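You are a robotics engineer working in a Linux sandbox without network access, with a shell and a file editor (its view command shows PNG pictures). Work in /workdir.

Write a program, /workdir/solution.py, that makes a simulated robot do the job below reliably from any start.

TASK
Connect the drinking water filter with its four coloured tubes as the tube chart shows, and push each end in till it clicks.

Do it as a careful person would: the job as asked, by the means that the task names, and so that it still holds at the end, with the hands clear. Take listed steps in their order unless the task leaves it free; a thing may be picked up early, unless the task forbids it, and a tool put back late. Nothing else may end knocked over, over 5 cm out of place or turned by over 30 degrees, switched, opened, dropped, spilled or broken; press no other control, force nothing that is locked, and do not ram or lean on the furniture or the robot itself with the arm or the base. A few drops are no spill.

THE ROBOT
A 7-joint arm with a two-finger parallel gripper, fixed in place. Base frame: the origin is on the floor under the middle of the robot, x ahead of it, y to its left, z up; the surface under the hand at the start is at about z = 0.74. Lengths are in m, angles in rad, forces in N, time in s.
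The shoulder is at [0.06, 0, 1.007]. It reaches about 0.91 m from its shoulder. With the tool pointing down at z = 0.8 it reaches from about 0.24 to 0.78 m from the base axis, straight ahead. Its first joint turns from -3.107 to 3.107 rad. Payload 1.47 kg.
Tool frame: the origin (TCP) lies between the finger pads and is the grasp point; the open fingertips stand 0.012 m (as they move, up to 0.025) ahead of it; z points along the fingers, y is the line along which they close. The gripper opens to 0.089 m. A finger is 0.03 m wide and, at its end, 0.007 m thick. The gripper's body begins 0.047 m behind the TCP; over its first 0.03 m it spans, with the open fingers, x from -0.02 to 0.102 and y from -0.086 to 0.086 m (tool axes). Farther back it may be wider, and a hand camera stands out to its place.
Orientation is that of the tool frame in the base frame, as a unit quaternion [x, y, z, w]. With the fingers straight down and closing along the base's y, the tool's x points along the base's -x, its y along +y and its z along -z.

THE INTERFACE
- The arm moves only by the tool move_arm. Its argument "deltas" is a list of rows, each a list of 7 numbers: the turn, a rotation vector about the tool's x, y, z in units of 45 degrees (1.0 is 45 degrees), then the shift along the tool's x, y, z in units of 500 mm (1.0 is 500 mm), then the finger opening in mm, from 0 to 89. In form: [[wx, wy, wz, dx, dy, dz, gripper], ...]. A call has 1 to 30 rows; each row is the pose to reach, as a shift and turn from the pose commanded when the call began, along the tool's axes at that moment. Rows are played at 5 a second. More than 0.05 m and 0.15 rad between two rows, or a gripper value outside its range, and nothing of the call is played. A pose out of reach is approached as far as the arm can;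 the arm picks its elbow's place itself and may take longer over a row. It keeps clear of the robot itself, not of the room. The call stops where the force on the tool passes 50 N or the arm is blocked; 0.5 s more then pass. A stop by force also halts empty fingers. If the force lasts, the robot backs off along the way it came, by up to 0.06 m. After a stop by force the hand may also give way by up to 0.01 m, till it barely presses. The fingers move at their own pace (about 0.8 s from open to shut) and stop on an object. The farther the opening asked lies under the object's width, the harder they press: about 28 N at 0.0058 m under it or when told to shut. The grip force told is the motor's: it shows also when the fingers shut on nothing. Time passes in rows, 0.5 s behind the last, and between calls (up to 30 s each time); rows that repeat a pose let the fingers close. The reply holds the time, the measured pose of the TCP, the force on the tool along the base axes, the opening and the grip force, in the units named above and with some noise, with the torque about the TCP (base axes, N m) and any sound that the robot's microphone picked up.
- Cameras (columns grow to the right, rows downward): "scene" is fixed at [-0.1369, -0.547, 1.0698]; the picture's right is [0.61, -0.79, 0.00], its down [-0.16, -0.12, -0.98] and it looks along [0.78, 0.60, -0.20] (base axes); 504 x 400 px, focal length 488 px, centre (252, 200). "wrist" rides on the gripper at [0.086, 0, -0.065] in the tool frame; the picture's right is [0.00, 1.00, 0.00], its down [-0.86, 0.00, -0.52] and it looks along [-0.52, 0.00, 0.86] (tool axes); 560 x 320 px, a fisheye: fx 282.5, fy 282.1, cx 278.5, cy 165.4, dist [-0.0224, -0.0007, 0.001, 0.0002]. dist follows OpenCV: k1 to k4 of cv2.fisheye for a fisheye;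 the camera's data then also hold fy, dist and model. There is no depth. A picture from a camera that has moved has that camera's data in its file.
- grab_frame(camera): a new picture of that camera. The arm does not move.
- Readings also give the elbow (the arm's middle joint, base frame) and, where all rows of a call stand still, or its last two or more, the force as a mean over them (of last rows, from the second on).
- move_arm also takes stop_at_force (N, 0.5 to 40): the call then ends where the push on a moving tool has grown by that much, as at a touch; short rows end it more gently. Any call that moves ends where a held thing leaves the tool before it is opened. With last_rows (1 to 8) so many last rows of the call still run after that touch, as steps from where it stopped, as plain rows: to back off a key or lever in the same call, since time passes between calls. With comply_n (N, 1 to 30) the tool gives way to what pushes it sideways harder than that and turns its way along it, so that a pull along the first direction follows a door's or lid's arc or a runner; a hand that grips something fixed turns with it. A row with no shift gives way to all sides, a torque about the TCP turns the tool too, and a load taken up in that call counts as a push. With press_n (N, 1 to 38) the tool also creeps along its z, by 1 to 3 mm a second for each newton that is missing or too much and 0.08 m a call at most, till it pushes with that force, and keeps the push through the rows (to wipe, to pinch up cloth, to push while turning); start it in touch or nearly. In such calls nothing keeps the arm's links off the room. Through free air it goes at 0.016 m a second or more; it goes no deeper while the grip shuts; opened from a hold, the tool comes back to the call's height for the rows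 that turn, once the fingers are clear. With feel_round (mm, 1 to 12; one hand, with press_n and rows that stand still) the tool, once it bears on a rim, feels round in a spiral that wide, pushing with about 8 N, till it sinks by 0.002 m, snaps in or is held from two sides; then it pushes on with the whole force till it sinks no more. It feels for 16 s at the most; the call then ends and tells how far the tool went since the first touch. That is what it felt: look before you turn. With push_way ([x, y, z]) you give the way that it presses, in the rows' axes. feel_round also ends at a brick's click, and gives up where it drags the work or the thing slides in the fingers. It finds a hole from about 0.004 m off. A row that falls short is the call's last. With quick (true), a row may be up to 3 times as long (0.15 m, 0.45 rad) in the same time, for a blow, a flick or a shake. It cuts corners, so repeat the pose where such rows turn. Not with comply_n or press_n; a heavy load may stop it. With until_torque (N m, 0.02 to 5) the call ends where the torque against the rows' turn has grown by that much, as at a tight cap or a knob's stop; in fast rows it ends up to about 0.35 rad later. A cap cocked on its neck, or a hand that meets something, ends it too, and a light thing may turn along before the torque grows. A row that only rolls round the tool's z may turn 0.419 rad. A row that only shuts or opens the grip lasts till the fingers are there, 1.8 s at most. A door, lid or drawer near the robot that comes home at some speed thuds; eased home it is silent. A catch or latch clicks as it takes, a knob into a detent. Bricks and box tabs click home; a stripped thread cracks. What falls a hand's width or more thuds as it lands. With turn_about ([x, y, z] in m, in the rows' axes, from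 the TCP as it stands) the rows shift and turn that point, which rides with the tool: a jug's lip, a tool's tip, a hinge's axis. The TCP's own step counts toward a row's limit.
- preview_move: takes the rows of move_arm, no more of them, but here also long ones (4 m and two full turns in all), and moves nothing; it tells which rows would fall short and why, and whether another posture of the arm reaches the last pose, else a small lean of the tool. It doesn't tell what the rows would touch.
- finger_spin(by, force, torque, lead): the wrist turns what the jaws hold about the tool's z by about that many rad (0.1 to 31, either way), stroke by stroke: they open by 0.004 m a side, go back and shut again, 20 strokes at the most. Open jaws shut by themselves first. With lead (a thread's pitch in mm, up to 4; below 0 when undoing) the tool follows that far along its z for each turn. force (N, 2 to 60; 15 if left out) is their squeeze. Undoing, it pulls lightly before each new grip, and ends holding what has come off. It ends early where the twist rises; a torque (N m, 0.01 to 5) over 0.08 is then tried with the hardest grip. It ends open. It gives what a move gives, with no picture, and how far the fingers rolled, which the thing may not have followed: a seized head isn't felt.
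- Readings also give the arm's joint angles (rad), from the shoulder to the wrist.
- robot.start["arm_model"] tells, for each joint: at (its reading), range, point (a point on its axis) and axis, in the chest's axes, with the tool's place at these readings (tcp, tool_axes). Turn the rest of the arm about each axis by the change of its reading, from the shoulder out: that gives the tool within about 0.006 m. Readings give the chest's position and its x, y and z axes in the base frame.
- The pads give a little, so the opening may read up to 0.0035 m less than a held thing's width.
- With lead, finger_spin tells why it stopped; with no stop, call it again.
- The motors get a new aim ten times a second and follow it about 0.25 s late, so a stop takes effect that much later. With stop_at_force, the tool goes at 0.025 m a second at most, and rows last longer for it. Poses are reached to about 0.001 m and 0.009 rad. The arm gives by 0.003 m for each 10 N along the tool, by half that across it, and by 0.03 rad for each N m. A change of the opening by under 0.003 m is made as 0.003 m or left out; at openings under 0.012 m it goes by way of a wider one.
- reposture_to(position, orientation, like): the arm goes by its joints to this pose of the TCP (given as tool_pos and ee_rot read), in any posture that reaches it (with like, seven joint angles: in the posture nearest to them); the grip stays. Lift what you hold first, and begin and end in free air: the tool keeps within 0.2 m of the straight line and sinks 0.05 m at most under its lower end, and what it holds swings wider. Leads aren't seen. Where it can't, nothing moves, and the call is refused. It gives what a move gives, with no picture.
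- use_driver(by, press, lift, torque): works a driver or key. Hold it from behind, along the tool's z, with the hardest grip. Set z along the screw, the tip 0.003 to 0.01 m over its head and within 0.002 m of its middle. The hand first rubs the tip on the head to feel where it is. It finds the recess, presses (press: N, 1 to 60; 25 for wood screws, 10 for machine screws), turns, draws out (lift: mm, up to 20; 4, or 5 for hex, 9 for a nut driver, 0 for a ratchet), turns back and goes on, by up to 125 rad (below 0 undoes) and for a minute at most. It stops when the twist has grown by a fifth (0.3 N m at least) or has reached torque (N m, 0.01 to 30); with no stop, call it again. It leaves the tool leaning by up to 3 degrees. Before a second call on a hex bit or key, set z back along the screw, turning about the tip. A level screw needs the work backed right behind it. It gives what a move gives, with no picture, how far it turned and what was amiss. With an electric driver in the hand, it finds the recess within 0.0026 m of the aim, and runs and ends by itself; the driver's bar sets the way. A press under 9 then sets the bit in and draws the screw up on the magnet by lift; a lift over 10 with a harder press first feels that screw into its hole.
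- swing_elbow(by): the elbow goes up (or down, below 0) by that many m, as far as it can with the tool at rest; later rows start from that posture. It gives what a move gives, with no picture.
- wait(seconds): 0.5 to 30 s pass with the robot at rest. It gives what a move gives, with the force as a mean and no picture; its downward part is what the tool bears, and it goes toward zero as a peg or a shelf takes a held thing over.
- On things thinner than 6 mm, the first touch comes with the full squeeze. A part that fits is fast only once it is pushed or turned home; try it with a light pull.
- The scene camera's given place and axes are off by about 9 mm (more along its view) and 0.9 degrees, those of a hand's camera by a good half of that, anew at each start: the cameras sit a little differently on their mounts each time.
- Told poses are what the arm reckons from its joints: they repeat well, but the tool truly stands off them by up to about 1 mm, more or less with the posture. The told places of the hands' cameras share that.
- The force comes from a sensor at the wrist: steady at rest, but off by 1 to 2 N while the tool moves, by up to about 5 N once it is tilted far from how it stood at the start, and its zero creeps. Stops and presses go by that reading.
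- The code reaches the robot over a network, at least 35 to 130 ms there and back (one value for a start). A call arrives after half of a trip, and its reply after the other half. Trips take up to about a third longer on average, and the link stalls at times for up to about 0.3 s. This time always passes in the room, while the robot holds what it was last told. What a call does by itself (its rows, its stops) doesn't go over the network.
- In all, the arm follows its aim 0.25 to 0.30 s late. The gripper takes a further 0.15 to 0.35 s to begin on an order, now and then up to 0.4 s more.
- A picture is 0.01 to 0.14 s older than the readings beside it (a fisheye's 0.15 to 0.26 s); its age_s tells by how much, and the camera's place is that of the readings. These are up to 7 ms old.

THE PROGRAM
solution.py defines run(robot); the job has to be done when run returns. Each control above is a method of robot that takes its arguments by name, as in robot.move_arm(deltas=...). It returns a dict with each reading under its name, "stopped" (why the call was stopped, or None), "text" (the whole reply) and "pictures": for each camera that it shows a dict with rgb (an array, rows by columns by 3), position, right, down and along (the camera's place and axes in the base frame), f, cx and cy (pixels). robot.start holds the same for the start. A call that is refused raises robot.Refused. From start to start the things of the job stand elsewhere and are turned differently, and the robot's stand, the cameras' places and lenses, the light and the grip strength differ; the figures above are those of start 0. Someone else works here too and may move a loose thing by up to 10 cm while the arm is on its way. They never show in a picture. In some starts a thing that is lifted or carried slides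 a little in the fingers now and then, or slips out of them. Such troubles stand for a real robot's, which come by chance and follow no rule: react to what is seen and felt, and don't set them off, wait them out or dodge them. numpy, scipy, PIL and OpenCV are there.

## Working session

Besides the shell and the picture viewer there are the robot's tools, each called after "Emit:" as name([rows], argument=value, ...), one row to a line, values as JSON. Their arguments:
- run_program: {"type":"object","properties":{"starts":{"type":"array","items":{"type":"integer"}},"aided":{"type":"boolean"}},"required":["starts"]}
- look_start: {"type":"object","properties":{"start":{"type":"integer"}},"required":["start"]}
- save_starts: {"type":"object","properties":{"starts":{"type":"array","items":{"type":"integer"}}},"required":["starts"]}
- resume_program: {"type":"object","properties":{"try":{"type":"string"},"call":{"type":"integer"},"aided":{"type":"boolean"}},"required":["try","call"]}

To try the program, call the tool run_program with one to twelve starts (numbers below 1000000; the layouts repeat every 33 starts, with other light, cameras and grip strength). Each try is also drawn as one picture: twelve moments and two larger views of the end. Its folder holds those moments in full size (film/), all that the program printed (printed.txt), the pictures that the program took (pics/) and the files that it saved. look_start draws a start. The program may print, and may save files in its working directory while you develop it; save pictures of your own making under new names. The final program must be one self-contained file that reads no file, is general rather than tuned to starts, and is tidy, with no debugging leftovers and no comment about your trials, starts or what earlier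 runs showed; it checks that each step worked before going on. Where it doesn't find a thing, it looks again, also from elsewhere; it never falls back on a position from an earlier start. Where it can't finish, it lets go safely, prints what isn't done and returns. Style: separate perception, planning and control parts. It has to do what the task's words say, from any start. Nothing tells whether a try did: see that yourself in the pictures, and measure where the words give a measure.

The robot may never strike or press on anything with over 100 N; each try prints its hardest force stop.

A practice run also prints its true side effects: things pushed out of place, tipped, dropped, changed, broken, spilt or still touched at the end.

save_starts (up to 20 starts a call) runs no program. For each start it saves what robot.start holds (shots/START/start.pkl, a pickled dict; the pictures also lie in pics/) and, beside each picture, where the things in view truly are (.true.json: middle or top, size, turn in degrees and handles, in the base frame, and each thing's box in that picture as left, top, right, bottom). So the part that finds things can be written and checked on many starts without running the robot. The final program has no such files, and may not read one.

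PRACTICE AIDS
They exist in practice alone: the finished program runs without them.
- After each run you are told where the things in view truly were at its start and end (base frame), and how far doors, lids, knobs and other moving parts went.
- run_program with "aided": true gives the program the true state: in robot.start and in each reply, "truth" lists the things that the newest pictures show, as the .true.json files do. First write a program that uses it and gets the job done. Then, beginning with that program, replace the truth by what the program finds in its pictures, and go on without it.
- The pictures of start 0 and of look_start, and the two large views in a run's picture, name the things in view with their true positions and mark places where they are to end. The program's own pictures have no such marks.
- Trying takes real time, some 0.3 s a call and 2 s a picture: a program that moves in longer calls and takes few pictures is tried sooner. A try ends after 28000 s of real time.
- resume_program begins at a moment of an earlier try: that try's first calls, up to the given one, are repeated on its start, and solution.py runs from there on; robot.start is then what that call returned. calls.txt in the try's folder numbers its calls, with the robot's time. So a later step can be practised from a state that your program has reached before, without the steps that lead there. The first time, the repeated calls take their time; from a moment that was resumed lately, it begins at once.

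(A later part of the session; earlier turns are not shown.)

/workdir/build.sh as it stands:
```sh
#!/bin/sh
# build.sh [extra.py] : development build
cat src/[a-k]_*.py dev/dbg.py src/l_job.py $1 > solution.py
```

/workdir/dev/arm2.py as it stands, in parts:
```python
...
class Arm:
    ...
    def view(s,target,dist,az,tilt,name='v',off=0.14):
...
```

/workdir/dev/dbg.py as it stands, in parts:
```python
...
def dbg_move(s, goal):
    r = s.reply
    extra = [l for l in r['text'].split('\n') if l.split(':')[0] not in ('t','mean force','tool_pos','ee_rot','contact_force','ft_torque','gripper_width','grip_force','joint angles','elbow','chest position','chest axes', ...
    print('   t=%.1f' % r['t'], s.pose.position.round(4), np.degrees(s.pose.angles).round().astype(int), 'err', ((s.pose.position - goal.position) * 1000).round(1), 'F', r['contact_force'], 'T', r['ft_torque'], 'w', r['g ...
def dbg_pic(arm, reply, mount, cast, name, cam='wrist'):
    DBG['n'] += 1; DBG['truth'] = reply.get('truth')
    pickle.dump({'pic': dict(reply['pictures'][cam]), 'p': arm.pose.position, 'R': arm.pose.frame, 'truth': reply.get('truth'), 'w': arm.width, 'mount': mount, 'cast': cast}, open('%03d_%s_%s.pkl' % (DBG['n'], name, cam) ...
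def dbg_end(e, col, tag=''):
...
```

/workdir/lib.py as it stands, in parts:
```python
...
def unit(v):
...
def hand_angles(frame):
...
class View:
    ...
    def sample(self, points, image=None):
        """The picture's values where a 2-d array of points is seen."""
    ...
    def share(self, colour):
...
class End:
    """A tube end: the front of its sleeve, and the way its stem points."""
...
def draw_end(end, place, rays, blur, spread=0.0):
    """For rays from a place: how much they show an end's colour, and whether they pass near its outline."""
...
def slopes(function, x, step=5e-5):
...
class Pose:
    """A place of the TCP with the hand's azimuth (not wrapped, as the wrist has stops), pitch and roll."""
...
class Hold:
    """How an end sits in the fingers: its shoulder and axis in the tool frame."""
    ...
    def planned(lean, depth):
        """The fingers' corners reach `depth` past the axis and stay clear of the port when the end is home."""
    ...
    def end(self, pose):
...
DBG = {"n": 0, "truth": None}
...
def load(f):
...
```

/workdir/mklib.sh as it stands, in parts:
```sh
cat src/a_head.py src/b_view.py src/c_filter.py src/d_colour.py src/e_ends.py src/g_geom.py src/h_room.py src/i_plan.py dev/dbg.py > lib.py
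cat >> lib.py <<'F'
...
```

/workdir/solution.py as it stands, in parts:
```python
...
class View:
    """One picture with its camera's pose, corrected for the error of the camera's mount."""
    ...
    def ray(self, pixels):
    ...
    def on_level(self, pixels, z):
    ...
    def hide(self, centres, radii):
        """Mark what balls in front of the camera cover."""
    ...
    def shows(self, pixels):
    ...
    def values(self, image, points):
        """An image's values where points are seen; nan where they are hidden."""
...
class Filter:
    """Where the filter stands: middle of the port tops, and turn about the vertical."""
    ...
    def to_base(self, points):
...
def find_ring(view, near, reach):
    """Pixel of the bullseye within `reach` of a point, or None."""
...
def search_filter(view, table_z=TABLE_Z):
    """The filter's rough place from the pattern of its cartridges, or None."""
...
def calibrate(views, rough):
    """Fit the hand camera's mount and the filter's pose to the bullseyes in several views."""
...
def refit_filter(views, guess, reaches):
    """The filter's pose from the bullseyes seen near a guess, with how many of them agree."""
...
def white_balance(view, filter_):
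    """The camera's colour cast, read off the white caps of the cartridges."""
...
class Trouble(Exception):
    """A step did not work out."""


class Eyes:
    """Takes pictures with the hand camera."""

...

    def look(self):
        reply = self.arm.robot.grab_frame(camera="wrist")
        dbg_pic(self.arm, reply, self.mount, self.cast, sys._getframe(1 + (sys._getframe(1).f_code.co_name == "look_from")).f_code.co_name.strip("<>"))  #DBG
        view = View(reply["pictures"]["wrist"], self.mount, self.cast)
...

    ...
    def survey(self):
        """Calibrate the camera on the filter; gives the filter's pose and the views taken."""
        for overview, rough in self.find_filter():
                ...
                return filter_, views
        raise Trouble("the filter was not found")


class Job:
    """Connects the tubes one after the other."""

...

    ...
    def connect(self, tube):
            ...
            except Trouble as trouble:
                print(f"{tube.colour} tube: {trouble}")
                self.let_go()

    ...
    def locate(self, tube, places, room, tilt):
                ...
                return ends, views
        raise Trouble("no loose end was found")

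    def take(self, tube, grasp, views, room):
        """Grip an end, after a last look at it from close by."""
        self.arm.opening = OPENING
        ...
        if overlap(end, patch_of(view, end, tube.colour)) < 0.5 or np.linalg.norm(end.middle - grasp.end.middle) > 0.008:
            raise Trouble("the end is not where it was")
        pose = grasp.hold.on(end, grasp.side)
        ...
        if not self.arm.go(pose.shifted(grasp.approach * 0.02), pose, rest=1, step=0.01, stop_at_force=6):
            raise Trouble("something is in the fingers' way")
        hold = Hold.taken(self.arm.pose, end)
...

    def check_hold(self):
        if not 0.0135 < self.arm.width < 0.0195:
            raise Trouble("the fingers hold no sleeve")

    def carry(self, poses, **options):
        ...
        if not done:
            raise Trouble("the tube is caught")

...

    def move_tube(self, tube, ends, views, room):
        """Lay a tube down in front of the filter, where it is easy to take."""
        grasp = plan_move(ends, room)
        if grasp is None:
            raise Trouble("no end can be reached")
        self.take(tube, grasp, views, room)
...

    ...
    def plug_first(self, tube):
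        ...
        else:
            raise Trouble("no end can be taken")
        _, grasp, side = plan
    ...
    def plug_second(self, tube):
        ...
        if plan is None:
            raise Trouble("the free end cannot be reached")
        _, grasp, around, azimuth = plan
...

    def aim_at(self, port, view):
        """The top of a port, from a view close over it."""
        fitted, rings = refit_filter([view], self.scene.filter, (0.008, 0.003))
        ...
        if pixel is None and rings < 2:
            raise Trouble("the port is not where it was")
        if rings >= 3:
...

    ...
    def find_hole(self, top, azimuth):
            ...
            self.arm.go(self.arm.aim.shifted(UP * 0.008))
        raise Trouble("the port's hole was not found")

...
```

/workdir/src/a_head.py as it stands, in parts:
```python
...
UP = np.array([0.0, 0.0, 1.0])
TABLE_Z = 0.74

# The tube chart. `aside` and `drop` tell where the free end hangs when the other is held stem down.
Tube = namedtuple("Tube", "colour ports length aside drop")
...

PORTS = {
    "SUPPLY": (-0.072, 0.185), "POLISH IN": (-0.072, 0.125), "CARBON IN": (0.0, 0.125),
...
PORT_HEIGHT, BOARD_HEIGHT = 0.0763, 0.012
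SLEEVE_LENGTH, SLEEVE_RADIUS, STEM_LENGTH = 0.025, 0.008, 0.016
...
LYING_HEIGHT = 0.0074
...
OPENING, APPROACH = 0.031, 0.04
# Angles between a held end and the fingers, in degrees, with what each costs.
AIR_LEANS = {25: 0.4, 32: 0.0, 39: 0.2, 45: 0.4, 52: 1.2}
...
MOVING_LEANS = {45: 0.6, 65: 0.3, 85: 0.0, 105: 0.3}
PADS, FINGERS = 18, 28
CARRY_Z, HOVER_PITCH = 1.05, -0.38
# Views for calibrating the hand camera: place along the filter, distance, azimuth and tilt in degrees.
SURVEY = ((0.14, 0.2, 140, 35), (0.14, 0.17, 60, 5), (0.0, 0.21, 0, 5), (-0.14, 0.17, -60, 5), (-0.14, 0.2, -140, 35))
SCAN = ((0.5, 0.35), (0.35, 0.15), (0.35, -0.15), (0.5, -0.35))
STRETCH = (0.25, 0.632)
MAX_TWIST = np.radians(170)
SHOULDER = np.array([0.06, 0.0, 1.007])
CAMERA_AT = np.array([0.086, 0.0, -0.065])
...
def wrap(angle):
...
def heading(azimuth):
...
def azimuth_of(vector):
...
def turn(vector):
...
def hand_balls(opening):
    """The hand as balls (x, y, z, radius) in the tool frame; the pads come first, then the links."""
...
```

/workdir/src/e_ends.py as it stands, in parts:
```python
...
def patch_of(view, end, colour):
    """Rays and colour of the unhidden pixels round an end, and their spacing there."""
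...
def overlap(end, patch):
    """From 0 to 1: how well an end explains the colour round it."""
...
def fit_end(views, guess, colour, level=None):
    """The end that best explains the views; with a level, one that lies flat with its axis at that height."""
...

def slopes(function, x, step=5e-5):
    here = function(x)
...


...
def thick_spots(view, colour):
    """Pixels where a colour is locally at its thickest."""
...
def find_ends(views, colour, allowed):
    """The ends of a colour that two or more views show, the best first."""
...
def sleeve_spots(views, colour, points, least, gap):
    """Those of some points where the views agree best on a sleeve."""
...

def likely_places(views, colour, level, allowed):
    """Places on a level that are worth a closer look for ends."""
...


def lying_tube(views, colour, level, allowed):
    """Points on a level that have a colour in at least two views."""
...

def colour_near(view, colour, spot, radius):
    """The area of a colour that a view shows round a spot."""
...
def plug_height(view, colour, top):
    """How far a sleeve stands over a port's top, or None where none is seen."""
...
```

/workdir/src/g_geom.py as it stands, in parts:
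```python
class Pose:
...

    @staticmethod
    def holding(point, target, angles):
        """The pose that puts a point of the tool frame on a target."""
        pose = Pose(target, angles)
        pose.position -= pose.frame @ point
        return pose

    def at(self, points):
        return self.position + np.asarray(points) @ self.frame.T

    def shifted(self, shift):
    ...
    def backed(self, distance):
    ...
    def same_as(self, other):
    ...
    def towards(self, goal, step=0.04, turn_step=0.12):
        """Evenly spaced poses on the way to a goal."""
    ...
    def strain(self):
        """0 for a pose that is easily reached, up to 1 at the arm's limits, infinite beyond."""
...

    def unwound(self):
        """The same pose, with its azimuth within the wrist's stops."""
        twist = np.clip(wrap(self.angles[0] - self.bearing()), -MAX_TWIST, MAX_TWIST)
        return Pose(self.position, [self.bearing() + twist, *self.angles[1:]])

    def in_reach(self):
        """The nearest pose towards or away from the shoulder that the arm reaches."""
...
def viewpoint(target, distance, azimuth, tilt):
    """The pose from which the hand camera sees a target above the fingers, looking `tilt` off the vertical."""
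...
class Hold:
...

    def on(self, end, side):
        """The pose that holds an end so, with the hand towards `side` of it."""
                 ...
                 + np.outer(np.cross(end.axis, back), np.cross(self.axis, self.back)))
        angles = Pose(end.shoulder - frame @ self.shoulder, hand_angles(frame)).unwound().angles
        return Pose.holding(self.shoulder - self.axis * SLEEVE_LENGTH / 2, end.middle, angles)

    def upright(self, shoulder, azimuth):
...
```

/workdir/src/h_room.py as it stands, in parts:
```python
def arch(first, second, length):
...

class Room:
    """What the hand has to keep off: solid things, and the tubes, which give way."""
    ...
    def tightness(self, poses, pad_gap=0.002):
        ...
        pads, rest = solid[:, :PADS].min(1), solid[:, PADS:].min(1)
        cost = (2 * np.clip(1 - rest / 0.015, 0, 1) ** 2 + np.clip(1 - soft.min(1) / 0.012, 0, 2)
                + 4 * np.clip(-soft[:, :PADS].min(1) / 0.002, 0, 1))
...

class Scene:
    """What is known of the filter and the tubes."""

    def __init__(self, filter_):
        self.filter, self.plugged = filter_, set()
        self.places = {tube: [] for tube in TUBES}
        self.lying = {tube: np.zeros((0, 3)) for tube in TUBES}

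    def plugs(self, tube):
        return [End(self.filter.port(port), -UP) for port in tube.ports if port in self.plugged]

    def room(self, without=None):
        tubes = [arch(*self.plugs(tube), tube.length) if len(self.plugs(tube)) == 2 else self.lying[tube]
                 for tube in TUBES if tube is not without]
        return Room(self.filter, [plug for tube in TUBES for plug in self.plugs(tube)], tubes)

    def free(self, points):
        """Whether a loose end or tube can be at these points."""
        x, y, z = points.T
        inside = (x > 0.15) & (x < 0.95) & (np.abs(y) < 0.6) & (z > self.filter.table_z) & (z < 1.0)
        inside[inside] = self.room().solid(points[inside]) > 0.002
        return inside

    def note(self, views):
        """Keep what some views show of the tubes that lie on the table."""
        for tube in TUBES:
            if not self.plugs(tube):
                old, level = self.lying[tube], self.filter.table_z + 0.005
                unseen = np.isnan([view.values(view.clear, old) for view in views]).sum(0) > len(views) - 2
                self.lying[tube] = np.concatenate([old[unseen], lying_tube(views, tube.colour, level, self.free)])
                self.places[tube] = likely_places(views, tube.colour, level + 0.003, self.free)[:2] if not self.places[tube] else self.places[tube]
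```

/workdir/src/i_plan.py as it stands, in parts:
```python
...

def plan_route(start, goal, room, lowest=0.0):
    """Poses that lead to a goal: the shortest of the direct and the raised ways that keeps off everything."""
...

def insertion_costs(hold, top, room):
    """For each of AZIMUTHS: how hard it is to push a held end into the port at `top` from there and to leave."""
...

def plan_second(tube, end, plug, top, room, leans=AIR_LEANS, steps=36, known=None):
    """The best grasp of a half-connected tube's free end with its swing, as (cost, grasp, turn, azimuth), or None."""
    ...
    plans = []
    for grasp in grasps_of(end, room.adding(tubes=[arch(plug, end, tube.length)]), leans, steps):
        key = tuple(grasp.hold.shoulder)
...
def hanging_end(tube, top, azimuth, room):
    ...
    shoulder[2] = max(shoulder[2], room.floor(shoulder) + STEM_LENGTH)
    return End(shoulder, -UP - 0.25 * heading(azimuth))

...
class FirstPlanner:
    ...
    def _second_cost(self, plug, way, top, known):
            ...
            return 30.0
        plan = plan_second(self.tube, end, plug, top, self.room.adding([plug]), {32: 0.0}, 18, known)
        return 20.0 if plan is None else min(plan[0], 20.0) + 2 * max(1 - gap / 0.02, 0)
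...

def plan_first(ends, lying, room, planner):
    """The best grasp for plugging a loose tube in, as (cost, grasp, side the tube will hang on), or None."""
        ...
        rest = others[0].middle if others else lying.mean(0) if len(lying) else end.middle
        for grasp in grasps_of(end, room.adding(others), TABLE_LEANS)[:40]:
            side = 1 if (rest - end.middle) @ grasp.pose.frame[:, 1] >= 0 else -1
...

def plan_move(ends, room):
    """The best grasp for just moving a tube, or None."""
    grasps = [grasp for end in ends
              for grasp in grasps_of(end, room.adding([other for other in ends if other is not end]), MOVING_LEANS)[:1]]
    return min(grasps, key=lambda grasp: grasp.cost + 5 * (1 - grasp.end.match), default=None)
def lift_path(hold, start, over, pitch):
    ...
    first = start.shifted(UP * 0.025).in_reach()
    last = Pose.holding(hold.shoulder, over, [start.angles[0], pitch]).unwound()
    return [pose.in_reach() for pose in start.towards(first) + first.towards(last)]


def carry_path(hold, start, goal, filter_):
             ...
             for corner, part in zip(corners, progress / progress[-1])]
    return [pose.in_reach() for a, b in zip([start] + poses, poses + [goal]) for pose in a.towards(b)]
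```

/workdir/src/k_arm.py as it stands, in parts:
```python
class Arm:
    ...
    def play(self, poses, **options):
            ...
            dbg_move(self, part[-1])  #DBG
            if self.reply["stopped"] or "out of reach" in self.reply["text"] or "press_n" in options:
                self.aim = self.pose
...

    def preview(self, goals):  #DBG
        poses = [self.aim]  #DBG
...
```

View /workdir/viz/a.png

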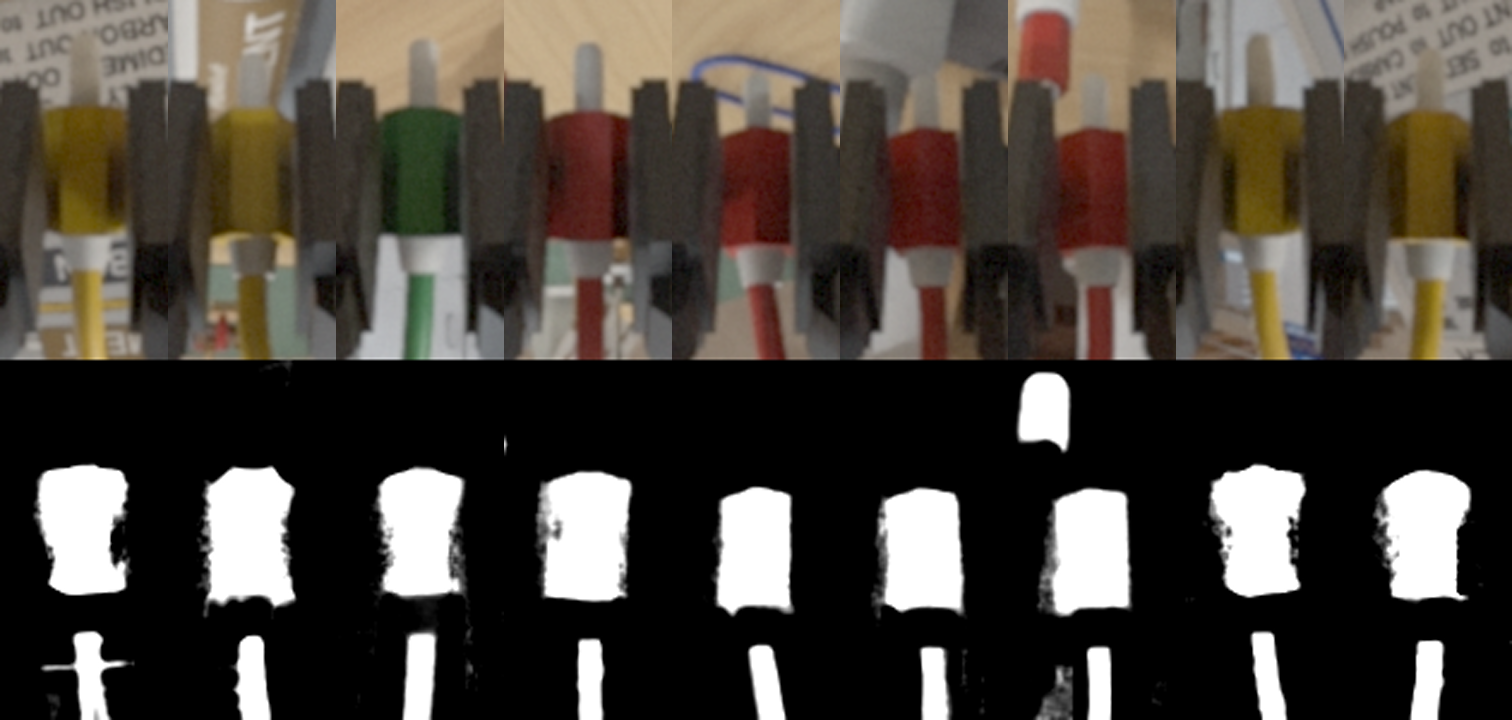

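```bash
cd /workdir && cat >> src/e_ends.py <<'E'


def fit_held(view, colour, end, across):
    """Where a held end sits, which may have slid between the pads: along its axis and `across` it."""
    strip = end.shoulder + np.arange(0.016, -0.052, -0.0003)[:, None] * end.axis
    points = strip[:, None] + np.linspace(-0.0012, 0.0012, 3)[:, None] * np.cross(end.axis, across)
    seen, rays = view.sample(points, view.share(colour)).max(1), unit(strip - view.place)

    def misfit(x):
        trial = End(end.shoulder + x[0] * end.axis + x[1] * across, end.axis)
        return np.append(draw_end(trial, view.place, rays, 0.0012, x[2])[0] - seen, [x[1] / 0.02, x[2] / 0.0005])

    start = min(([along, aside, 0.0] for along in np.arange(-0.014, 0.015, 0.001) for aside in (-0.008, 0.0, 0.008)),
                key=lambda x: np.sum(misfit(x) ** 2))
    x = least_squares(misfit, start, jac=lambda x: slopes(misfit, x), x_scale=0.001).x
    print("  held", (x * 1000).round(1), round(np.mean(misfit(x) ** 2), 3))  #DBG
    return End(end.shoulder + x[0] * end.axis + x[1] * across, end.axis, 1 - np.mean(misfit(x) ** 2))
E
sh mklib.sh; cat > t15.py <<'E'
from lib import *
import glob,time
fs=[('runs/012_start4/010*','yellow',45),('runs/012_start4/015*','yellow',25),('runs/012_start4/023*','green',39),('runs/012_start4/061*','red',39),('runs/012_start4/066*','red',25),('runs/013_start4/003*','red',25),('runs/013_start4/004*','red',25),('runs/013_start4/005*','red',25),('runs/010_start4/004*','yellow',45),('runs/011_start4/004*','yellow',32),('runs/011_start4/008*','yellow',32)]
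for f,col,lean in fs:
    v=load(glob.glob(f)[0]); d=v.d; pose=Pose(d['p'],hand_angles(d['R']))
    t=min([t for t in d['truth'] if t['name']==col+' tube end'],key=lambda t:np.linalg.norm(t['centre']-d['p']))
    h=Hold.planned(np.radians(lean),0.0064); e0=h.end(pose); ac=pose.frame@h.back
    e=fit_held(v,col,e0,ac); tr=np.array(t['centre'])+0.0054*e.axis-e0.shoulder
    print('          true',np.round([tr@e.axis*1000,tr@ac*1000],1),f)
E
python3 t15.py
cat > rod.py <<'E'
import numpy as np
from scipy.optimize import minimize,least_squares
# planar rod: angles from vertical (outward positive); rest shape: U with legs `gap` apart
def shape(L,g,m,gap=0.044,floor=None,N=40,tilt0=0.0):
    ds=L/N; s=(np.arange(N+1))*ds; arc=np.pi*gap/2
    rest=np.pi*np.clip((np.r_[0,s[:-1]+ds/2,L]-(L-arc)/2)/arc,0,1)
    def geo(th):
        th=np.r_[tilt0,th]; l=np.r_[0.025,np.full(N,ds),0.025]
        return th,np.cumsum(np.c_[np.sin(th),np.cos(th)]*l[:,None],0)
    def E(x):
        th,p=geo(x); e=0.5*np.sum(np.diff(th-rest)**2)/ds+g*(np.sum(p[:-1,1])*ds+m*(p[-1,1]+p[-2,1])/2)
        if floor is not None: e+=1e6*max(0,floor-(p[-1,1]+0.016*np.cos(th[-1])))**2
        return e
    x=minimize(E,rest[1:],method='L-BFGS-B',options=dict(maxiter=3000,maxfun=200000)).x
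    return geo(x)
if __name__=='__main__':
  for g,m in((30,0.05),(60,0.05),(100,0.02),(60,0.1),(100,0.05),(150,0.02)):
    o=[]
    for L,fl in((0.28,None),(0.38,None),(0.38,-0.064)):
        th,p=shape(L,g,m,floor=fl); o.append('aside %.3f drop %.3f tilt %.0f cen %.3f %.3f max %.3f %.3f'%(p[-1,0],-p[-1,1],np.degrees(th[-1])-180,*p[:-1].mean(0),*p.max(0)))
    print(g,m,' | '.join(o))
E
python3 rod.py
```

```text
  held [ 0.4  7.1 -0. ] 0.001
          true [-0.4 -0.2] runs/012_start4/010*
  held [0.8 2.7 0.1] 0.063
          true [1.9 2.8] runs/012_start4/015*
  held [-0.  0.  0.] 0.019
          true [1.5 0.4] runs/012_start4/023*
  held [-1.2  5.4 -0.1] 0.008
          true [0.7 1. ] runs/012_start4/061*
  held [ 0.2 -5.9 -0. ] 0.059
          true [ 1.9 -7.7] runs/012_start4/066*
  held [ 0.1 -5.3 -0.1] 0.064
          true [ 1.9 -7.5] runs/013_start4/003*
  held [-0.1 -5.2 -0.1] 0.063
          true [ 1.6 -6.9] runs/013_start4/004*
  held [-0.3 -5.3 -0. ] 0.058
          true [ 1.6 -7. ] runs/013_start4/005*
  held [0.9 7.4 0. ] 0.001
          true [0.3 0.1] runs/010_start4/004*
  held [ 0.4  3.6 -0.1] 0.051
          true [1.5 1.1] runs/011_start4/004*
  held [ 0.5  1.8 -0.1] 0.111
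          true [1.3 1.4] runs/011_start4/008*
30 0.05 aside 0.041 drop 0.001 tilt 2 cen 0.023 0.092 max 0.046 0.152 | aside 0.038 drop 0.002 tilt 3 cen 0.023 0.116 max 0.048 0.201 | aside 0.038 drop 0.002 tilt 3 cen 0.023 0.116 max 0.048 0.201
60 0.05 aside 0.038 drop 0.003 tilt 4 cen 0.023 0.091 max 0.047 0.151 | aside 0.033 drop 0.004 tilt 6 cen 0.025 0.115 max 0.052 0.200 | aside 0.033 drop 0.004 tilt 6 cen 0.025 0.115 max 0.052 0.200
100 0.02 aside 0.036 drop 0.004 tilt 5 cen 0.023 0.090 max 0.048 0.150 | aside 0.029 drop 0.006 tilt 8 cen 0.026 0.113 max 0.056 0.198 | aside 0.029 drop 0.006 tilt 8 cen 0.026 0.113 max 0.056 0.198
60 0.1 aside 0.037 drop 0.003 tilt 4 cen 0.023 0.091 max 0.047 0.151 | aside 0.032 drop 0.005 tilt 6 cen 0.025 0.114 max 0.053 0.199 | aside 0.032 drop 0.005 tilt 6 cen 0.025 0.114 max 0.053 0.199
100 0.05 aside 0.035 drop 0.004 tilt 6 cen 0.024 0.090 max 0.049 0.150 | aside 0.029 drop 0.006 tilt 9 cen 0.027 0.113 max 0.058 0.198 | aside 0.029 drop 0.006 tilt 9 cen 0.027 0.113 max 0.058 0.198
150 0.02 aside 0.033 drop 0.005 tilt 8 cen 0.024 0.089 max 0.050 0.149 | aside 0.025 drop 0.008 tilt 12 cen 0.030 0.111 max 0.064 0.195 | aside 0.025 drop 0.008 tilt 12 cen 0.030 0.111 max 0.064 0.195
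```

```bash
cd /workdir && cat > t16.py <<'E'
from rod import *
for g,m in((300,0.01),(400,0.01),(500,0.0),(300,0.04),(600,0.01),(400,0.04)):
    o=[]
    for L,fl in((0.28,None),(0.38,None),(0.38,-0.064)):
        th,p=shape(L,g,m,floor=fl,N=24); o.append('aside %.3f drop %.3f tilt %.0f cen %.3f %.3f max %.3f %.3f'%(p[-1,0],-p[-1,1],np.degrees(th[-1])-180,*p[:-1].mean(0),*p.max(0)))
    print(g,m,' | '.join(o))
E
python3 t16.py; python3 - <<'E'
from lib import *
import glob
for f in sorted(glob.glob('runs/012_start4/01[0-4]*.pkl')+glob.glob('runs/012_start4/06[1-4]*.pkl')+glob.glob('runs/010_start4/0[01][14]*wrist.pkl')):
    d=pickle.load(open(f,'rb')); col='red' if '/06' in f else 'yellow'; print(f[5:24],[(t['centre'],t.get('tilt')) for t in d['truth'] if t['name'].startswith(col+' tube')])
print([t for t in d['truth'] if t['name'].endswith(' tube')])
E
```

```text
300 0.01 aside 0.026 drop 0.009 tilt 14 cen 0.028 0.085 max 0.057 0.145 | aside 0.021 drop 0.024 tilt 25 cen 0.051 0.095 max 0.103 0.174 | aside 0.021 drop 0.024 tilt 25 cen 0.051 0.095 max 0.103 0.174
400 0.01 aside 0.022 drop 0.012 tilt 17 cen 0.031 0.083 max 0.063 0.142 | aside 0.022 drop 0.046 tilt 33 cen 0.069 0.073 max 0.134 0.142 | aside 0.022 drop 0.046 tilt 33 cen 0.069 0.073 max 0.134 0.142
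500 0.0 aside 0.018 drop 0.014 tilt 21 cen 0.033 0.080 max 0.068 0.139 | aside 0.017 drop 0.066 tilt 40 cen 0.078 0.051 max 0.150 0.110 | aside 0.004 drop 0.053 tilt 46 cen 0.075 0.055 max 0.148 0.114
300 0.04 aside 0.026 drop 0.010 tilt 14 cen 0.029 0.084 max 0.059 0.144 | aside 0.029 drop 0.031 tilt 23 cen 0.056 0.090 max 0.110 0.168 | aside 0.029 drop 0.031 tilt 23 cen 0.056 0.090 max 0.110 0.168
600 0.01 aside 0.018 drop 0.019 tilt 24 cen 0.038 0.076 max 0.076 0.134 | aside 0.022 drop 0.103 tilt 39 cen 0.085 0.024 max 0.159 0.077 | aside -0.014 drop 0.056 tilt 59 cen 0.077 0.037 max 0.155 0.085
400 0.04 aside 0.024 drop 0.014 tilt 17 cen 0.032 0.081 max 0.066 0.141 | aside 0.035 drop 0.061 tilt 29 cen 0.075 0.064 max 0.141 0.131 | aside 0.025 drop 0.051 tilt 33 cen 0.071 0.069 max 0.137 0.137
010_start4/001_v_wr [([0.586, 0.316, 0.744], None), ([0.457, 0.296, 0.747], 90), ([0.471, 0.255, 0.747], 90)]
010_start4/004_held [([0.607, 0.185, 1.022], None), ([0.586, 0.186, 0.854], 15), ([0.515, 0.161, 0.991], 1)]
010_start4/011_out_ [([0.614, 0.145, 0.915], None), ([0.596, 0.149, 0.774], 16), ([0.545, 0.13, 0.822], 1)]
010_start4/014_v_wr [([0.614, 0.145, 0.915], None), ([0.596, 0.149, 0.774], 16), ([0.545, 0.13, 0.822], 1)]
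012_start4/010_plug [([0.664, 0.124, 0.94], None), ([0.63, 0.151, 0.774], 20), ([0.545, 0.13, 0.942], 24)]
012_start4/011_inse [([0.586, 0.185, 0.914], None), ([0.604, 0.159, 0.774], 22), ([0.545, 0.13, 0.822], 0)]
012_start4/012_loca [([0.586, 0.185, 0.914], None), ([0.604, 0.159, 0.774], 22), ([0.545, 0.13, 0.822], 0)]
012_start4/013_loca [([0.586, 0.185, 0.914], None), ([0.604, 0.159, 0.774], 22), ([0.545, 0.13, 0.822], 0)]
012_start4/014_take [([0.586, 0.185, 0.914], None), ([0.604, 0.159, 0.774], 22), ([0.545, 0.13, 0.822], 0)]
012_start4/061_plug [([0.515, 0.224, 1.016], None), ([0.471, 0.188, 0.941], 18), ([0.511, 0.21, 0.911], 14)]
012_start4/062_inse [([0.506, 0.182, 0.907], None), ([0.471, 0.188, 0.822], 0), ([0.504, 0.182, 0.801], 12)]
012_start4/063_loca [([0.506, 0.182, 0.907], None), ([0.471, 0.188, 0.822], 0), ([0.504, 0.182, 0.801], 12)]
012_start4/064_loca [([0.506, 0.182, 0.907], None), ([0.471, 0.188, 0.822], 0), ([0.504, 0.182, 0.801], 12)]
[{'name': 'red tube', 'centre': [0.506, 0.182, 0.907], 'corners': [[0.539, 0.174, 0.943], [0.474, 0.19, 0.89], [0.471, 0.187, 0.854], [0.539, 0.174, 0.943]], 'top_z': 0.97}, {'name': 'yellow tube', 'centre': [0.549, -0.008, 0.905], 'corners': [[0.625, -0.117, 0.854], [0.545, 0.13, 0.847], [0.544, 0.13, 0.854], [0.625, -0.117, 0.847]], 'top_z': 0.934}, {'name': 'green tube', 'centre': [0.533, -0.177, 0.882], 'corners': [[0.53, -0.252, 0.923], [0.553, -0.12, 0.848], [0.519, -0.102, 0.785], [0.522, -0.254, 0.905]], 'top_z': 0.94}, {'name': 'blue tube', 'centre': [0.478, 0.349, 0.744], 'corners': [[0.538, 0.335, 0.743], [0.538, 0.362, 0.743], [0.405, 0.371, 0.747], [0.405, 0.327, 0.747]], 'top_z': 0.748}]
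```

```bash
cd /workdir && python3 - <<'E'
p='src/a_head.py'; s=open(p).read()
a=s.index('# The tube chart.'); b=s.index('PORTS = {')
s=s[:a]+'''# The tube chart. When one end is held stem down, the other hangs `aside` of it and `drop` lower;
# `sway` tells how far the bend between them may lean over.
Tube = namedtuple("Tube", "colour ports length aside drop sway")
TUBES = (Tube("yellow", ("SEDIMENT OUT", "CARBON IN"), 0.38, 0.068, 0.137, 0.25),
         Tube("green", ("CARBON OUT", "POLISH IN"), 0.38, 0.068, 0.137, 0.25),
         Tube("red", ("SUPPLY", "SEDIMENT IN"), 0.28, 0.034, 0.021, 0.1),
         Tube("blue", ("POLISH OUT", "TAP"), 0.28, 0.034, 0.021, 0.1))

'''+s[b:]
a=s.index('# Angles between a held end'); b=s.index('PADS, FINGERS')
s=s[:a]+s[b:]
s=s.replace('MAX_TWIST = np.radians(170)','MAX_TWIST = np.radians(165)')
s=s.replace('CARRY_Z, HOVER_PITCH = 1.05, -0.38','CARRY_Z, STATION_Z, HOVER_PITCH = 1.05, 1.09, -0.38')
s=s.replace('SCAN = ((0.5, 0.35), (0.35, 0.15), (0.35, -0.15), (0.5, -0.35))','SCAN = ((0.52, 0.38), (0.35, 0.25), (0.55, 0.12), (0.32, 0.0), (0.55, -0.12), (0.35, -0.25), (0.52, -0.38))')
open(p,'w').write(s)

p='src/g_geom.py'; s=open(p).read()
s=s.replace('''    @staticmethod
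    def taken(''','''    @staticmethod
    def centred(lean, depth):
        """The middle of the sleeve lies at the middle of the fingertips, whose corners reach `depth` past it."""
        hold = Hold([0.0, 0.0, 0.025], lean)
        hold.shoulder += (depth - 0.015 * abs(np.cos(lean))) * hold.back + SLEEVE_LENGTH / 2 * hold.axis
        return hold

    @staticmethod
    def taken(''')
s=s.replace('''        angles = Pose(end.shoulder - frame @ self.shoulder, hand_angles(frame)).unwound().angles
        return Pose.holding(self.shoulder - self.axis * SLEEVE_LENGTH / 2, end.middle, angles)
''','''        angles = Pose(end.shoulder - frame @ self.shoulder, hand_angles(frame)).unwound(near).angles
        return Pose.holding(self.shoulder - self.axis * SLEEVE_LENGTH / 2, end.middle, angles)
''').replace("def on(self, end, side):","def on(self, end, side, near=None):")
s=s.replace('''    def unwound(self):
        """The same pose, with its azimuth within the wrist's stops."""
        twist = np.clip(wrap(self.angles[0] - self.bearing()), -MAX_TWIST, MAX_TWIST)
        return Pose(self.position, [self.bearing() + twist, *self.angles[1:]])
''','''    def unwound(self, near=None):
        """The same pose with its azimuth within the wrist's stops, on the side of the azimuth `near`."""
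        near = self.bearing() if near is None else near
        azimuth = np.clip(near + wrap(self.angles[0] - near), self.bearing() - MAX_TWIST, self.bearing() + MAX_TWIST)
        return Pose(self.position, [azimuth, *self.angles[1:]])
''')
s+='''

def holds(kind, leans, depths):
    """Holds with their costs, from the costs of leans (in degrees) and of depths."""
    return [(kind(np.radians(lean), depth), leans[lean] + depths[depth]) for lean in leans for depth in depths]


FIRST_HOLDS = holds(Hold.planned, {32: 0.3, 39: 0.0, 45: 0.2, 53: 1.2}, {0.0064: 0.4, 0.011: 0.0})
SECOND_HOLDS = holds(Hold.planned, {25: 0.8, 32: 0.0, 39: 0.1, 45: 0.4, 52: 1.2}, {0.0064: 0.9, 0.012: 0.0})
MOVING_HOLDS = holds(Hold.centred, {45: 0.6, 65: 0.0, 85: 0.0, 105: 0.3}, {0.0052: 0.4, 0.011: 0.0})
'''
open(p,'w').write(s)

p='src/h_room.py'; s=open(p).read()
s=s.replace('''class Room:''','''def hanging_tube(tube, plug, end):
    """Points that cover where a half-connected tube may be: its bend sags outwards and may lean to a side."""
    points = arch(plug, end, tube.length)
    rise = np.maximum(points[:, 2] - np.linspace(points[0, 2], points[-1, 2], len(points)), 0)
    out = heading(azimuth_of(end.middle - plug.middle))
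    leans = [a * out + b * tube.sway * np.cross(UP, out) - c * tube.sway * UP
             for a, b, c in ((0.1, 0, 0), (0.25, 0, 0.8), (0.15, -1, 0.4), (0.15, 1, 0.4))]
    return np.concatenate([points + (rise ** 1.5 / np.sqrt(rise.max() + 1e-6))[:, None] * lean for lean in leans])


class Room:''')
s=s.replace("+ np.clip(1 - soft.min(1) / 0.012, 0, 2)","+ np.clip(1 - soft.min(1) / 0.012, 0, 2) ** 2")
a=s.index('class Scene:')
s=s[:a]+'''class Scene:
    """What is known of the filter and the tubes."""

    def __init__(self, filter_):
        self.filter, self.plugged = filter_, set()
        self.places = {tube: [] for tube in TUBES}
        self.lying = {tube: np.zeros((0, 3)) for tube in TUBES}
        self.hanging = {}

    def plugs(self, tube):
        return [End(self.filter.port(port), -UP) for port in tube.ports if port in self.plugged]

    def course(self, tube):
        """Points along a tube."""
        plugs = self.plugs(tube)
        if len(plugs) == 2:
            return arch(*plugs, tube.length)
        return hanging_tube(tube, plugs[0], self.hanging[tube]) if plugs else self.lying[tube]

    def room(self, without=None):
        tubes = [tube for tube in TUBES if tube is not without]
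        ends = [plug for tube in TUBES for plug in self.plugs(tube)]
        ends += [self.hanging[tube] for tube in tubes if len(self.plugs(tube)) == 1]
        return Room(self.filter, ends, [self.course(tube) for tube in tubes])

    def free(self, points):
        """Whether a loose end or tube can be at these points."""
        x, y, z = points.T
        inside = (x > 0.15) & (x < 0.95) & (np.abs(y) < 0.6) & (z > self.filter.table_z) & (z < 1.0)
        plugs = [End(self.filter.port(port) + UP * height, -UP) for port in self.plugged for height in (0.0, 0.008)]
        inside[inside] = Room(self.filter, plugs).solid(points[inside]) > 0.003
        return inside

    def note(self, views):
        """Keep what some views show of the tubes that lie on the table."""
        for tube in TUBES:
            if not self.plugs(tube):
                old = self.lying[tube]
                unseen = np.isnan([view.values(view.clear, old) for view in views]).sum(0) > len(views) - 2
                seen = lying_tube(views, tube.colour, self.filter.table_z + 0.005, self.free)
                self.lying[tube] = np.concatenate([old[unseen], seen])
'''
open(p,'w').write(s)

p='src/i_plan.py'; s=open(p).read()
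a=s.index('def plan_route'); b=s.index('def insertion_costs')
s=s[:a]+'''def through(start, *goals):
    """Evenly spaced poses, all in reach, from a start through some goals."""
    poses = [pose.in_reach() for a, b in zip((start,) + goals, goals) if not a.same_as(b) for pose in a.towards(b)]
    return poses[:-1] + [goals[-1]]


def plan_route(start, goal, room):
    """Poses that lead to a goal: the shortest of the direct and the raised ways that keeps off everything."""
    solid, soft = room.gaps([start, goal])
    solid_margin, soft_margin = np.minimum(solid.min(0) - 0.001, 0.03), np.minimum(soft.min(0) - 0.001, 0.03)
    best_cost, best = np.inf, None
    for height, leave, arrive in itertools.product((0.0, 0.88, 0.96, 1.03, 1.09), (0.0, 0.07), (0.0, 0.07)):
        near = start.backed(leave), goal.backed(arrive)
        raised = [pose.shifted(UP * max(height - pose.position[2], 0)) for pose in near]
        path = through(start, near[0], *raised, near[1], goal)
        if len(path) < best_cost:
            solid, soft = room.gaps(path)
            cost = len(path) + 5000 * max((solid_margin - solid).max(), 0) + 1500 * max((soft_margin - soft).max(), 0)
            best_cost, best = min((best_cost, best), (cost, path), key=lambda option: option[0])
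    return best


def plan_views(target, start, room, tilt, avoid=()):
    """Two poses that see a target from different ways, `tilt` off the vertical if they can."""
    poses = [viewpoint(target, distance, azimuth, t) for azimuth in AZIMUTHS[::2]
             for t in np.radians([-10, 5, 20, 35, 50, 62]) for distance in (0.19, 0.24, 0.3)]
    poses = [pose for pose in poses if pose.strain() < 0.9]
    if len(poses) < 2:
        return []
    offsets = np.array([pose.at(CAMERA_AT) - target for pose in poses])
    sights = unit(offsets)
    lines = target + sights[:, None] * np.linspace(0.02, 0.19, 20)[:, None]
    solid, soft = (gaps.min(1) for gaps in room.gaps(poses))
    cost = (3 * np.clip(1 - room.solid(lines).min(1) / 0.012, 0, 1) + 6 * np.clip(1 - soft / 0.035, 0, 2)
            + np.where(solid < 0.015, np.inf, 0) + 2 * (np.arccos(sights[:, 2]) - tilt) ** 2
            + 8 * np.linalg.norm(offsets, axis=1) + 0.5 * np.array([pose.strain() for pose in poses]))
    for sight in avoid:
        cost += 2 * np.clip((sights @ sight - 0.85) / 0.15, 0, 1)
    angles = np.array([pose.angles for pose in poses])
    parallax = np.arccos(np.clip(sights @ sights.T, -1, 1))
    total = (cost + 0.15 * np.abs(angles - start.angles).sum(1))[:, None] + cost + 6 * np.clip(0.75 - parallax, 0, 1)
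    total += 0.3 * np.abs(angles[:, None] - angles).sum(-1)
    first, second = np.unravel_index(total.argmin(), total.shape)
    return [poses[first], poses[second]] if np.isfinite(total.min()) else []


def grasps_of(end, room, choices, failed=(), steps=36):
    """All ways to take an end that the hand has room and reach for, the best first; those like a failed pose last."""
    top = unit(np.cross(np.cross(end.axis, UP + [1e-4, 0, 0]), end.axis))
    sides = [turn(end.axis * angle) @ top for angle in np.arange(steps) * 2 * np.pi / steps]
    options = []
    for (hold, cost), side in itertools.product(choices, sides):
        if (hold.axis[2] * end.axis + hold.back[2] * side)[2] > -0.45:
            continue
        pose = hold.on(end, side)
        approach = unit(UP * (1 - abs(end.axis[2])) - pose.frame[:, 2] * abs(end.axis[2]))
        cost += abs(pose.angles[2]) + max(pose.strain(), pose.shifted(approach * APPROACH).strain())
        cost += sum(3 * np.exp(-np.sum((other.frame - pose.frame) ** 2) / 0.3) for other in failed
                    if np.linalg.norm(other.position - pose.position) < 0.03)
        if np.isfinite(cost):
            options.append(Grasp(cost, end, hold, side, pose, approach))
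    if not options:
        return []
    poses = [option.pose.shifted(option.approach * d) for option in options for d in (0.0, 0.018, APPROACH)]
    tight = room.tightness(poses).reshape(-1, 3).max(1)
    return sorted((option._replace(cost=option.cost + t) for option, t in zip(options, tight) if np.isfinite(t)),
                  key=lambda option: option.cost)


'''+s[b:]
s=s.replace("def plan_second(tube, end, plug, top, room, leans=AIR_LEANS, steps=36, known=None):","def plan_second(tube, end, plug, top, room, choices=SECOND_HOLDS, failed=(), steps=36, known=None):")
s=s.replace("grasps_of(end, room.adding(tubes=[arch(plug, end, tube.length)]), leans, steps)","grasps_of(end, room.adding(tubes=[hanging_tube(tube, plug, end)]), choices, failed, steps)")
s=s.replace("self.room.adding([plug]), {32: 0.0}, 18, known)","self.room.adding([plug]), SECOND_HOLDS[3:4], (), 18, known)")
s=s.replace("def plan_first(ends, lying, room, planner):","def plan_first(ends, lying, room, planner, failed):").replace("TABLE_LEANS)[:40]","FIRST_HOLDS, failed)[:40]")
s=s.replace("def plan_move(ends, room):","def plan_move(ends, room, failed):").replace("MOVING_LEANS)[:1]","MOVING_HOLDS, failed)[:1]")
s=s.replace("return End(shoulder, -UP - 0.25 * heading(azimuth))","return End(shoulder, -UP - (0.13 + 1.5 * tube.drop) * heading(azimuth))")
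s=s.replace('''    last = Pose.holding(hold.shoulder, over, [start.angles[0], pitch]).unwound()
    return [pose.in_reach() for pose in start.towards(first) + first.towards(last)]
''','''    last = Pose.holding(hold.shoulder, over, [start.angles[0], pitch]).in_reach().unwound(start.angles[0])
    return through(start, first, last)
''')
s=s.replace('''    return [pose.in_reach() for a, b in zip([start] + poses, poses + [goal]) for pose in a.towards(b)]
''','''    return through(start, *[pose.unwound(pose.angles[0]) for pose in poses], goal)


def station_over(pose):
    """An easy pose high over another."""
    bearing = pose.bearing()
    place = SHOULDER + heading(bearing) * np.clip(np.linalg.norm((pose.position - SHOULDER)[:2]), 0.36, 0.46)
    return Pose([place[0], place[1], STATION_Z], [pose.angles[0], 0.0]).unwound(pose.angles[0])
''')
open(p,'w').write(s)

p='src/k_arm.py'; s=open(p).read()
a=s.index('    def preview(')
s=s[:a]+'''    def drifted(self):
        """Whether the elbow has wandered off the arm's upright plane, as it does over many moves."""
        return abs(self.reply["joint angles"][2]) > 0.8

    def reposture(self, pose):
        """Go through free air to a pose, arriving with the elbow up; False if the robot cannot."""
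        like = [pose.bearing(), 0.0, 0.0, 1.8, 0.0, 1.3, pose.bearing() - pose.angles[0]]
        try:
            reply = self.robot.reposture_to(position=pose.position.tolist(), like=[float(angle) for angle in like],
                                            orientation=Rotation.from_matrix(pose.frame).as_quat().tolist())
        except self.robot.Refused as refusal:
            print("REFUSED", refusal)  #DBG
            return False
        self._read(reply, pose.angles[0])
        dbg_move(self, pose)  #DBG
        self.aim = self.pose if reply["stopped"] else pose
        return not reply["stopped"]
'''
open(p,'w').write(s)

p='src/e_ends.py'; s=open(p).read()
a=s.index('def likely_places'); b=s.index('def lying_tube')
s=s[:a]+'''def likely_places(views, colour, room, allowed):
    """Places worth a closer look: where an end may rest on the table or the filter."""
    points = []
    for view in views:
        rays, depths = view.ray(thick_spots(view, colour)), 0.08
        for _ in range(12):
            depths = np.minimum(depths + room.solid(view.place + rays * np.reshape(depths, (-1, 1))) - LYING_HEIGHT, 2.0)
        points.append(view.place + rays * depths[:, None])
    points = np.concatenate(points)
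    points = points[allowed(points) & (points[:, 2] < room.filter.pose[2] + 0.02)]
    spots = np.array(sleeve_spots(views, colour, points, 0.15, 0.016)).reshape(-1, 3)
    places = []
    while len(spots):
        pair = np.flatnonzero(np.linalg.norm(spots - spots[0], axis=1) < 0.08)
        places.append(spots[pair[:2]].mean(0))
        spots = np.delete(spots, pair, axis=0)
    return places


'''+s[b:]
s=s.replace('''def slopes(''','''def lies_flat(end, level):
    return abs(end.axis[2]) < 0.1 and abs(end.middle[2] - level) < 0.003


def slopes(''')
open(p,'w').write(s)
E
cat > src/l_job.py <<'E'


class Trouble(Exception):
    """A step did not work out."""


class Eyes:
    """Takes pictures with the hand camera."""

    def __init__(self, arm):
        self.arm, self.mount, self.cast = arm, np.zeros(6), np.ones(3)

    def look(self):
        reply = self.arm.robot.grab_frame(camera="wrist")
        dbg_pic(self.arm, reply, self.mount, self.cast)  #DBG
        view = View(reply["pictures"]["wrist"], self.mount, self.cast)
        fingers = hand_balls(self.arm.width)[:FINGERS]
        view.hide(self.arm.pose.at(fingers[:, :3]), fingers[:, 3])
        return view

    def look_from(self, pose, room=None):
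        self.arm.play((plan_route(self.arm.aim, pose, room) if room else through(self.arm.aim, pose)) + [pose] * 2)
        return self.look()

    def find_filter(self):
        """Views that show the filter, each with its rough pose."""
        for x, y in ((0.6, 0.03), (0.55, 0.2), (0.55, -0.15), (0.45, 0.0)):
            azimuth = np.copysign(2.45, self.arm.aim.angles[0])
            view = self.look_from(viewpoint([x, y, TABLE_Z + PORT_HEIGHT], 0.34, azimuth, 0.26).in_reach())
            rough = search_filter(view)
            if rough:
                yield view, rough

    def survey(self):
        """Calibrate the camera on the filter; gives the filter's pose and the views taken."""
        for overview, rough in self.find_filter():
            way, views = np.sign(self.arm.aim.angles[0]), [overview]
            for y, distance, azimuth, tilt in SURVEY:
                target = rough.to_base([0.0, way * y, PORT_HEIGHT])
                views.append(self.look_from(viewpoint(target, distance, way * np.radians(azimuth), np.radians(tilt)).in_reach()))
            fitted = calibrate(views, rough)
            if fitted:
                self.mount, filter_ = fitted
                self.cast = white_balance(views[3], filter_)
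                for view in views:
                    view.cast = self.cast
                return filter_, views
        raise Trouble("the filter was not found")


class Job:
    """Connects the tubes one after the other."""

    def __init__(self, robot):
        self.arm = Arm(robot)
        self.eyes = Eyes(self.arm)
        self.scene = self.hold = None
        self.failed = []

    def run(self):
        self.arm.opening = OPENING
        filter_, views = self.eyes.survey()
        self.scene = Scene(filter_)
        self.scene.note(views)
        for tube in TUBES:
            self.scene.places[tube] = likely_places(views, tube.colour, self.scene.room(), self.scene.free)[:2]
        self.connect_all()

    def connect_all(self):
        for tube in TUBES:
            self.connect(tube)
        self.arm.play(plan_route(self.arm.aim, station_over(self.arm.aim), self.scene.room()))

    def connect(self, tube):
        for _ in range(3):
            dbg_state(self)  #DBG
            try:
                if not self.scene.plugs(tube):
                    self.plug_first(tube)
                    dbg_state(self)  #DBG
                if len(self.scene.plugs(tube)) == 1:
                    self.plug_second(tube)
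                if len(self.scene.plugs(tube)) == 2:
                    return
            except Trouble as trouble:
                print(f"{tube.colour} tube: {trouble}")
                self.let_go()

    def let_go(self):
        if self.arm.opening < OPENING:
            self.arm.grip(OPENING)
        self.hold = None
        self.arm.go(self.arm.aim.backed(0.08).in_reach(), stop_at_force=4)

    def straighten(self, goal, room):
        """Bring the elbow back up on the way to a goal."""
        if self.arm.drifted() and self.arm.play(plan_route(self.arm.aim, station_over(self.arm.aim), room)):
            self.arm.reposture(station_over(goal))

    def places_to_look(self, tube):
        """Where a tube's loose ends may be: first the known places, then what a scan of the table shows."""
        known = list(self.scene.places[tube])
        for plug in self.scene.plugs(tube):
            known = [self.scene.hanging[tube].middle] * 2 + [plug.shoulder + 0.07 * heading(a) - 0.02 * UP for a in (0, 3.1, 1.6, 4.7)]
        yield from known
        last = known[0][:2] if known else self.arm.aim.position[:2]
        for x, y in sorted(SCAN, key=lambda place: np.linalg.norm(place - last)):
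            pose = viewpoint([x, y, TABLE_Z], 0.36, azimuth_of((x, y)), 0.1).in_reach()
            room = self.scene.room()
            yield from likely_places([self.eyes.look_from(pose, room)], tube.colour, room, self.scene.free)[:2]

    def locate(self, tube):
        """A tube's loose ends, with the views that show them."""
        plugs, sights = len(self.scene.plugs(tube)), []
        for place in self.places_to_look(tube):
            room = self.scene.room()
            poses = plan_views(place, self.arm.aim, room, 0.85 if plugs else 0.35, sights[-4:])
            if not poses:
                continue
            self.straighten(poses[0], room)
            views = [self.eyes.look_from(pose, room) for pose in poses]
            sights += [unit(view.place - place) for view in views]
            self.scene.note(views)
            ends = find_ends(views, tube.colour, self.scene.free)[:2 - plugs]
            for end in ends: dbg_end(end, tube.colour, "found")  #DBG
            if ends:
                levels = [room.floor(end.middle) + LYING_HEIGHT for end in ends]
                return [fit_end(views, end, tube.colour, level) if lies_flat(end, level) else end
                        for end, level in zip(ends, levels)], views
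        raise Trouble("no loose end was found")

    def take(self, tube, grasp, views, room):
        """Grip an end, after a last look at it from close by."""
        self.failed.append(grasp.pose)
        view = self.eyes.look_from(grasp.pose.shifted(grasp.approach * APPROACH), room)
        end, level = grasp.end, room.floor(grasp.end.middle) + LYING_HEIGHT
        end = fit_end([view], end, tube.colour, level) if lies_flat(end, level) else fit_end(views + [view], end, tube.colour)
        dbg_end(end, tube.colour, "take")  #DBG
        if overlap(end, patch_of(view, end, tube.colour)) < 0.5 or np.linalg.norm(end.middle - grasp.end.middle) > 0.008:
            raise Trouble("the end is not where it was")
        pose = grasp.hold.on(end, grasp.side, grasp.pose.angles[0])
        if not self.arm.go(pose.shifted(grasp.approach * 0.02), pose, rest=1, step=0.01, stop_at_force=6):
            raise Trouble("something is in the fingers' way")
        hold = Hold.taken(self.arm.pose, end)
        self.arm.grip(0.0)
        self.hold = hold
        self.check_hold()
        self.dbg_held(tube)  #DBG

    def dbg_held(self, tube, view=None):  #DBG
        view = view or self.eyes.look()  #DBG
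        dbg_end(self.hold.end(self.arm.pose), tube.colour, "held")  #DBG
        fit_held(view, tube.colour, self.hold.end(self.arm.pose), self.arm.pose.frame @ self.hold.back)  #DBG

    def check_hold(self):
        if not 0.0135 < self.arm.width < 0.0195:
            raise Trouble("the fingers hold no sleeve")

    def carry(self, poses, **options):
        done = self.arm.play(poses, **options)
        self.check_hold()
        if not done:
            raise Trouble("the tube is caught")

    def lift(self, tube, pitch):
        end = self.hold.end(self.arm.pose)
        over = end.middle - 0.06 * end.axis
        over[2] = CARRY_Z
        self.scene.lying[tube] = np.zeros((0, 3))
        self.carry(lift_path(self.hold, self.arm.aim, over, pitch), stop_at_force=5)

    def move_tube(self, tube, ends, views, room):
        """Lay a tube down in front of the filter, where it is easy to take."""
        grasp = plan_move(ends, room, self.failed)
        if grasp is None:
            raise Trouble("no end can be reached")
        print(" move", round(grasp.cost, 1), np.degrees(grasp.hold.lean), np.degrees(grasp.pose.angles).round())  #DBG
        self.take(tube, grasp, views, room)
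        self.lift(tube, 0.0)
        self.lay_down(tube)

    def lay_down(self, tube):
        hold, room = self.hold, self.scene.room()
        first, last = plan_lay_down(hold, self.arm.aim, room)
        angles = [azimuth_of(last - first), np.pi / 2 - hold.lean]
        above = Pose.holding(hold.shoulder, first + UP * 0.25, [angles[0], 0.0])
        self.carry(carry_path(hold, self.arm.aim, above, self.scene.filter))
        low, down = (Pose.holding(hold.shoulder, last + UP * height, angles) for height in (0.02, 0.0015))
        self.carry([pose.in_reach() for pose in above.towards(low, 0.025)])
        self.arm.go(down, step=0.005, stop_at_force=4)
        self.arm.grip(OPENING)
        self.hold = None
        self.arm.go(self.arm.aim.shifted(UP * 0.06))
        self.scene.places[tube] = [last - 0.02 * heading(angles[0])]

    def plug_first(self, tube):
        for moved in (False, True):
            ends, views = self.locate(tube)
            self.scene.places[tube] = [np.mean([end.middle for end in ends], axis=0)]
            room = self.scene.room(without=tube)
            planner = FirstPlanner(tube, room)
            plan = plan_first(ends, self.scene.lying[tube], room, planner, self.failed)
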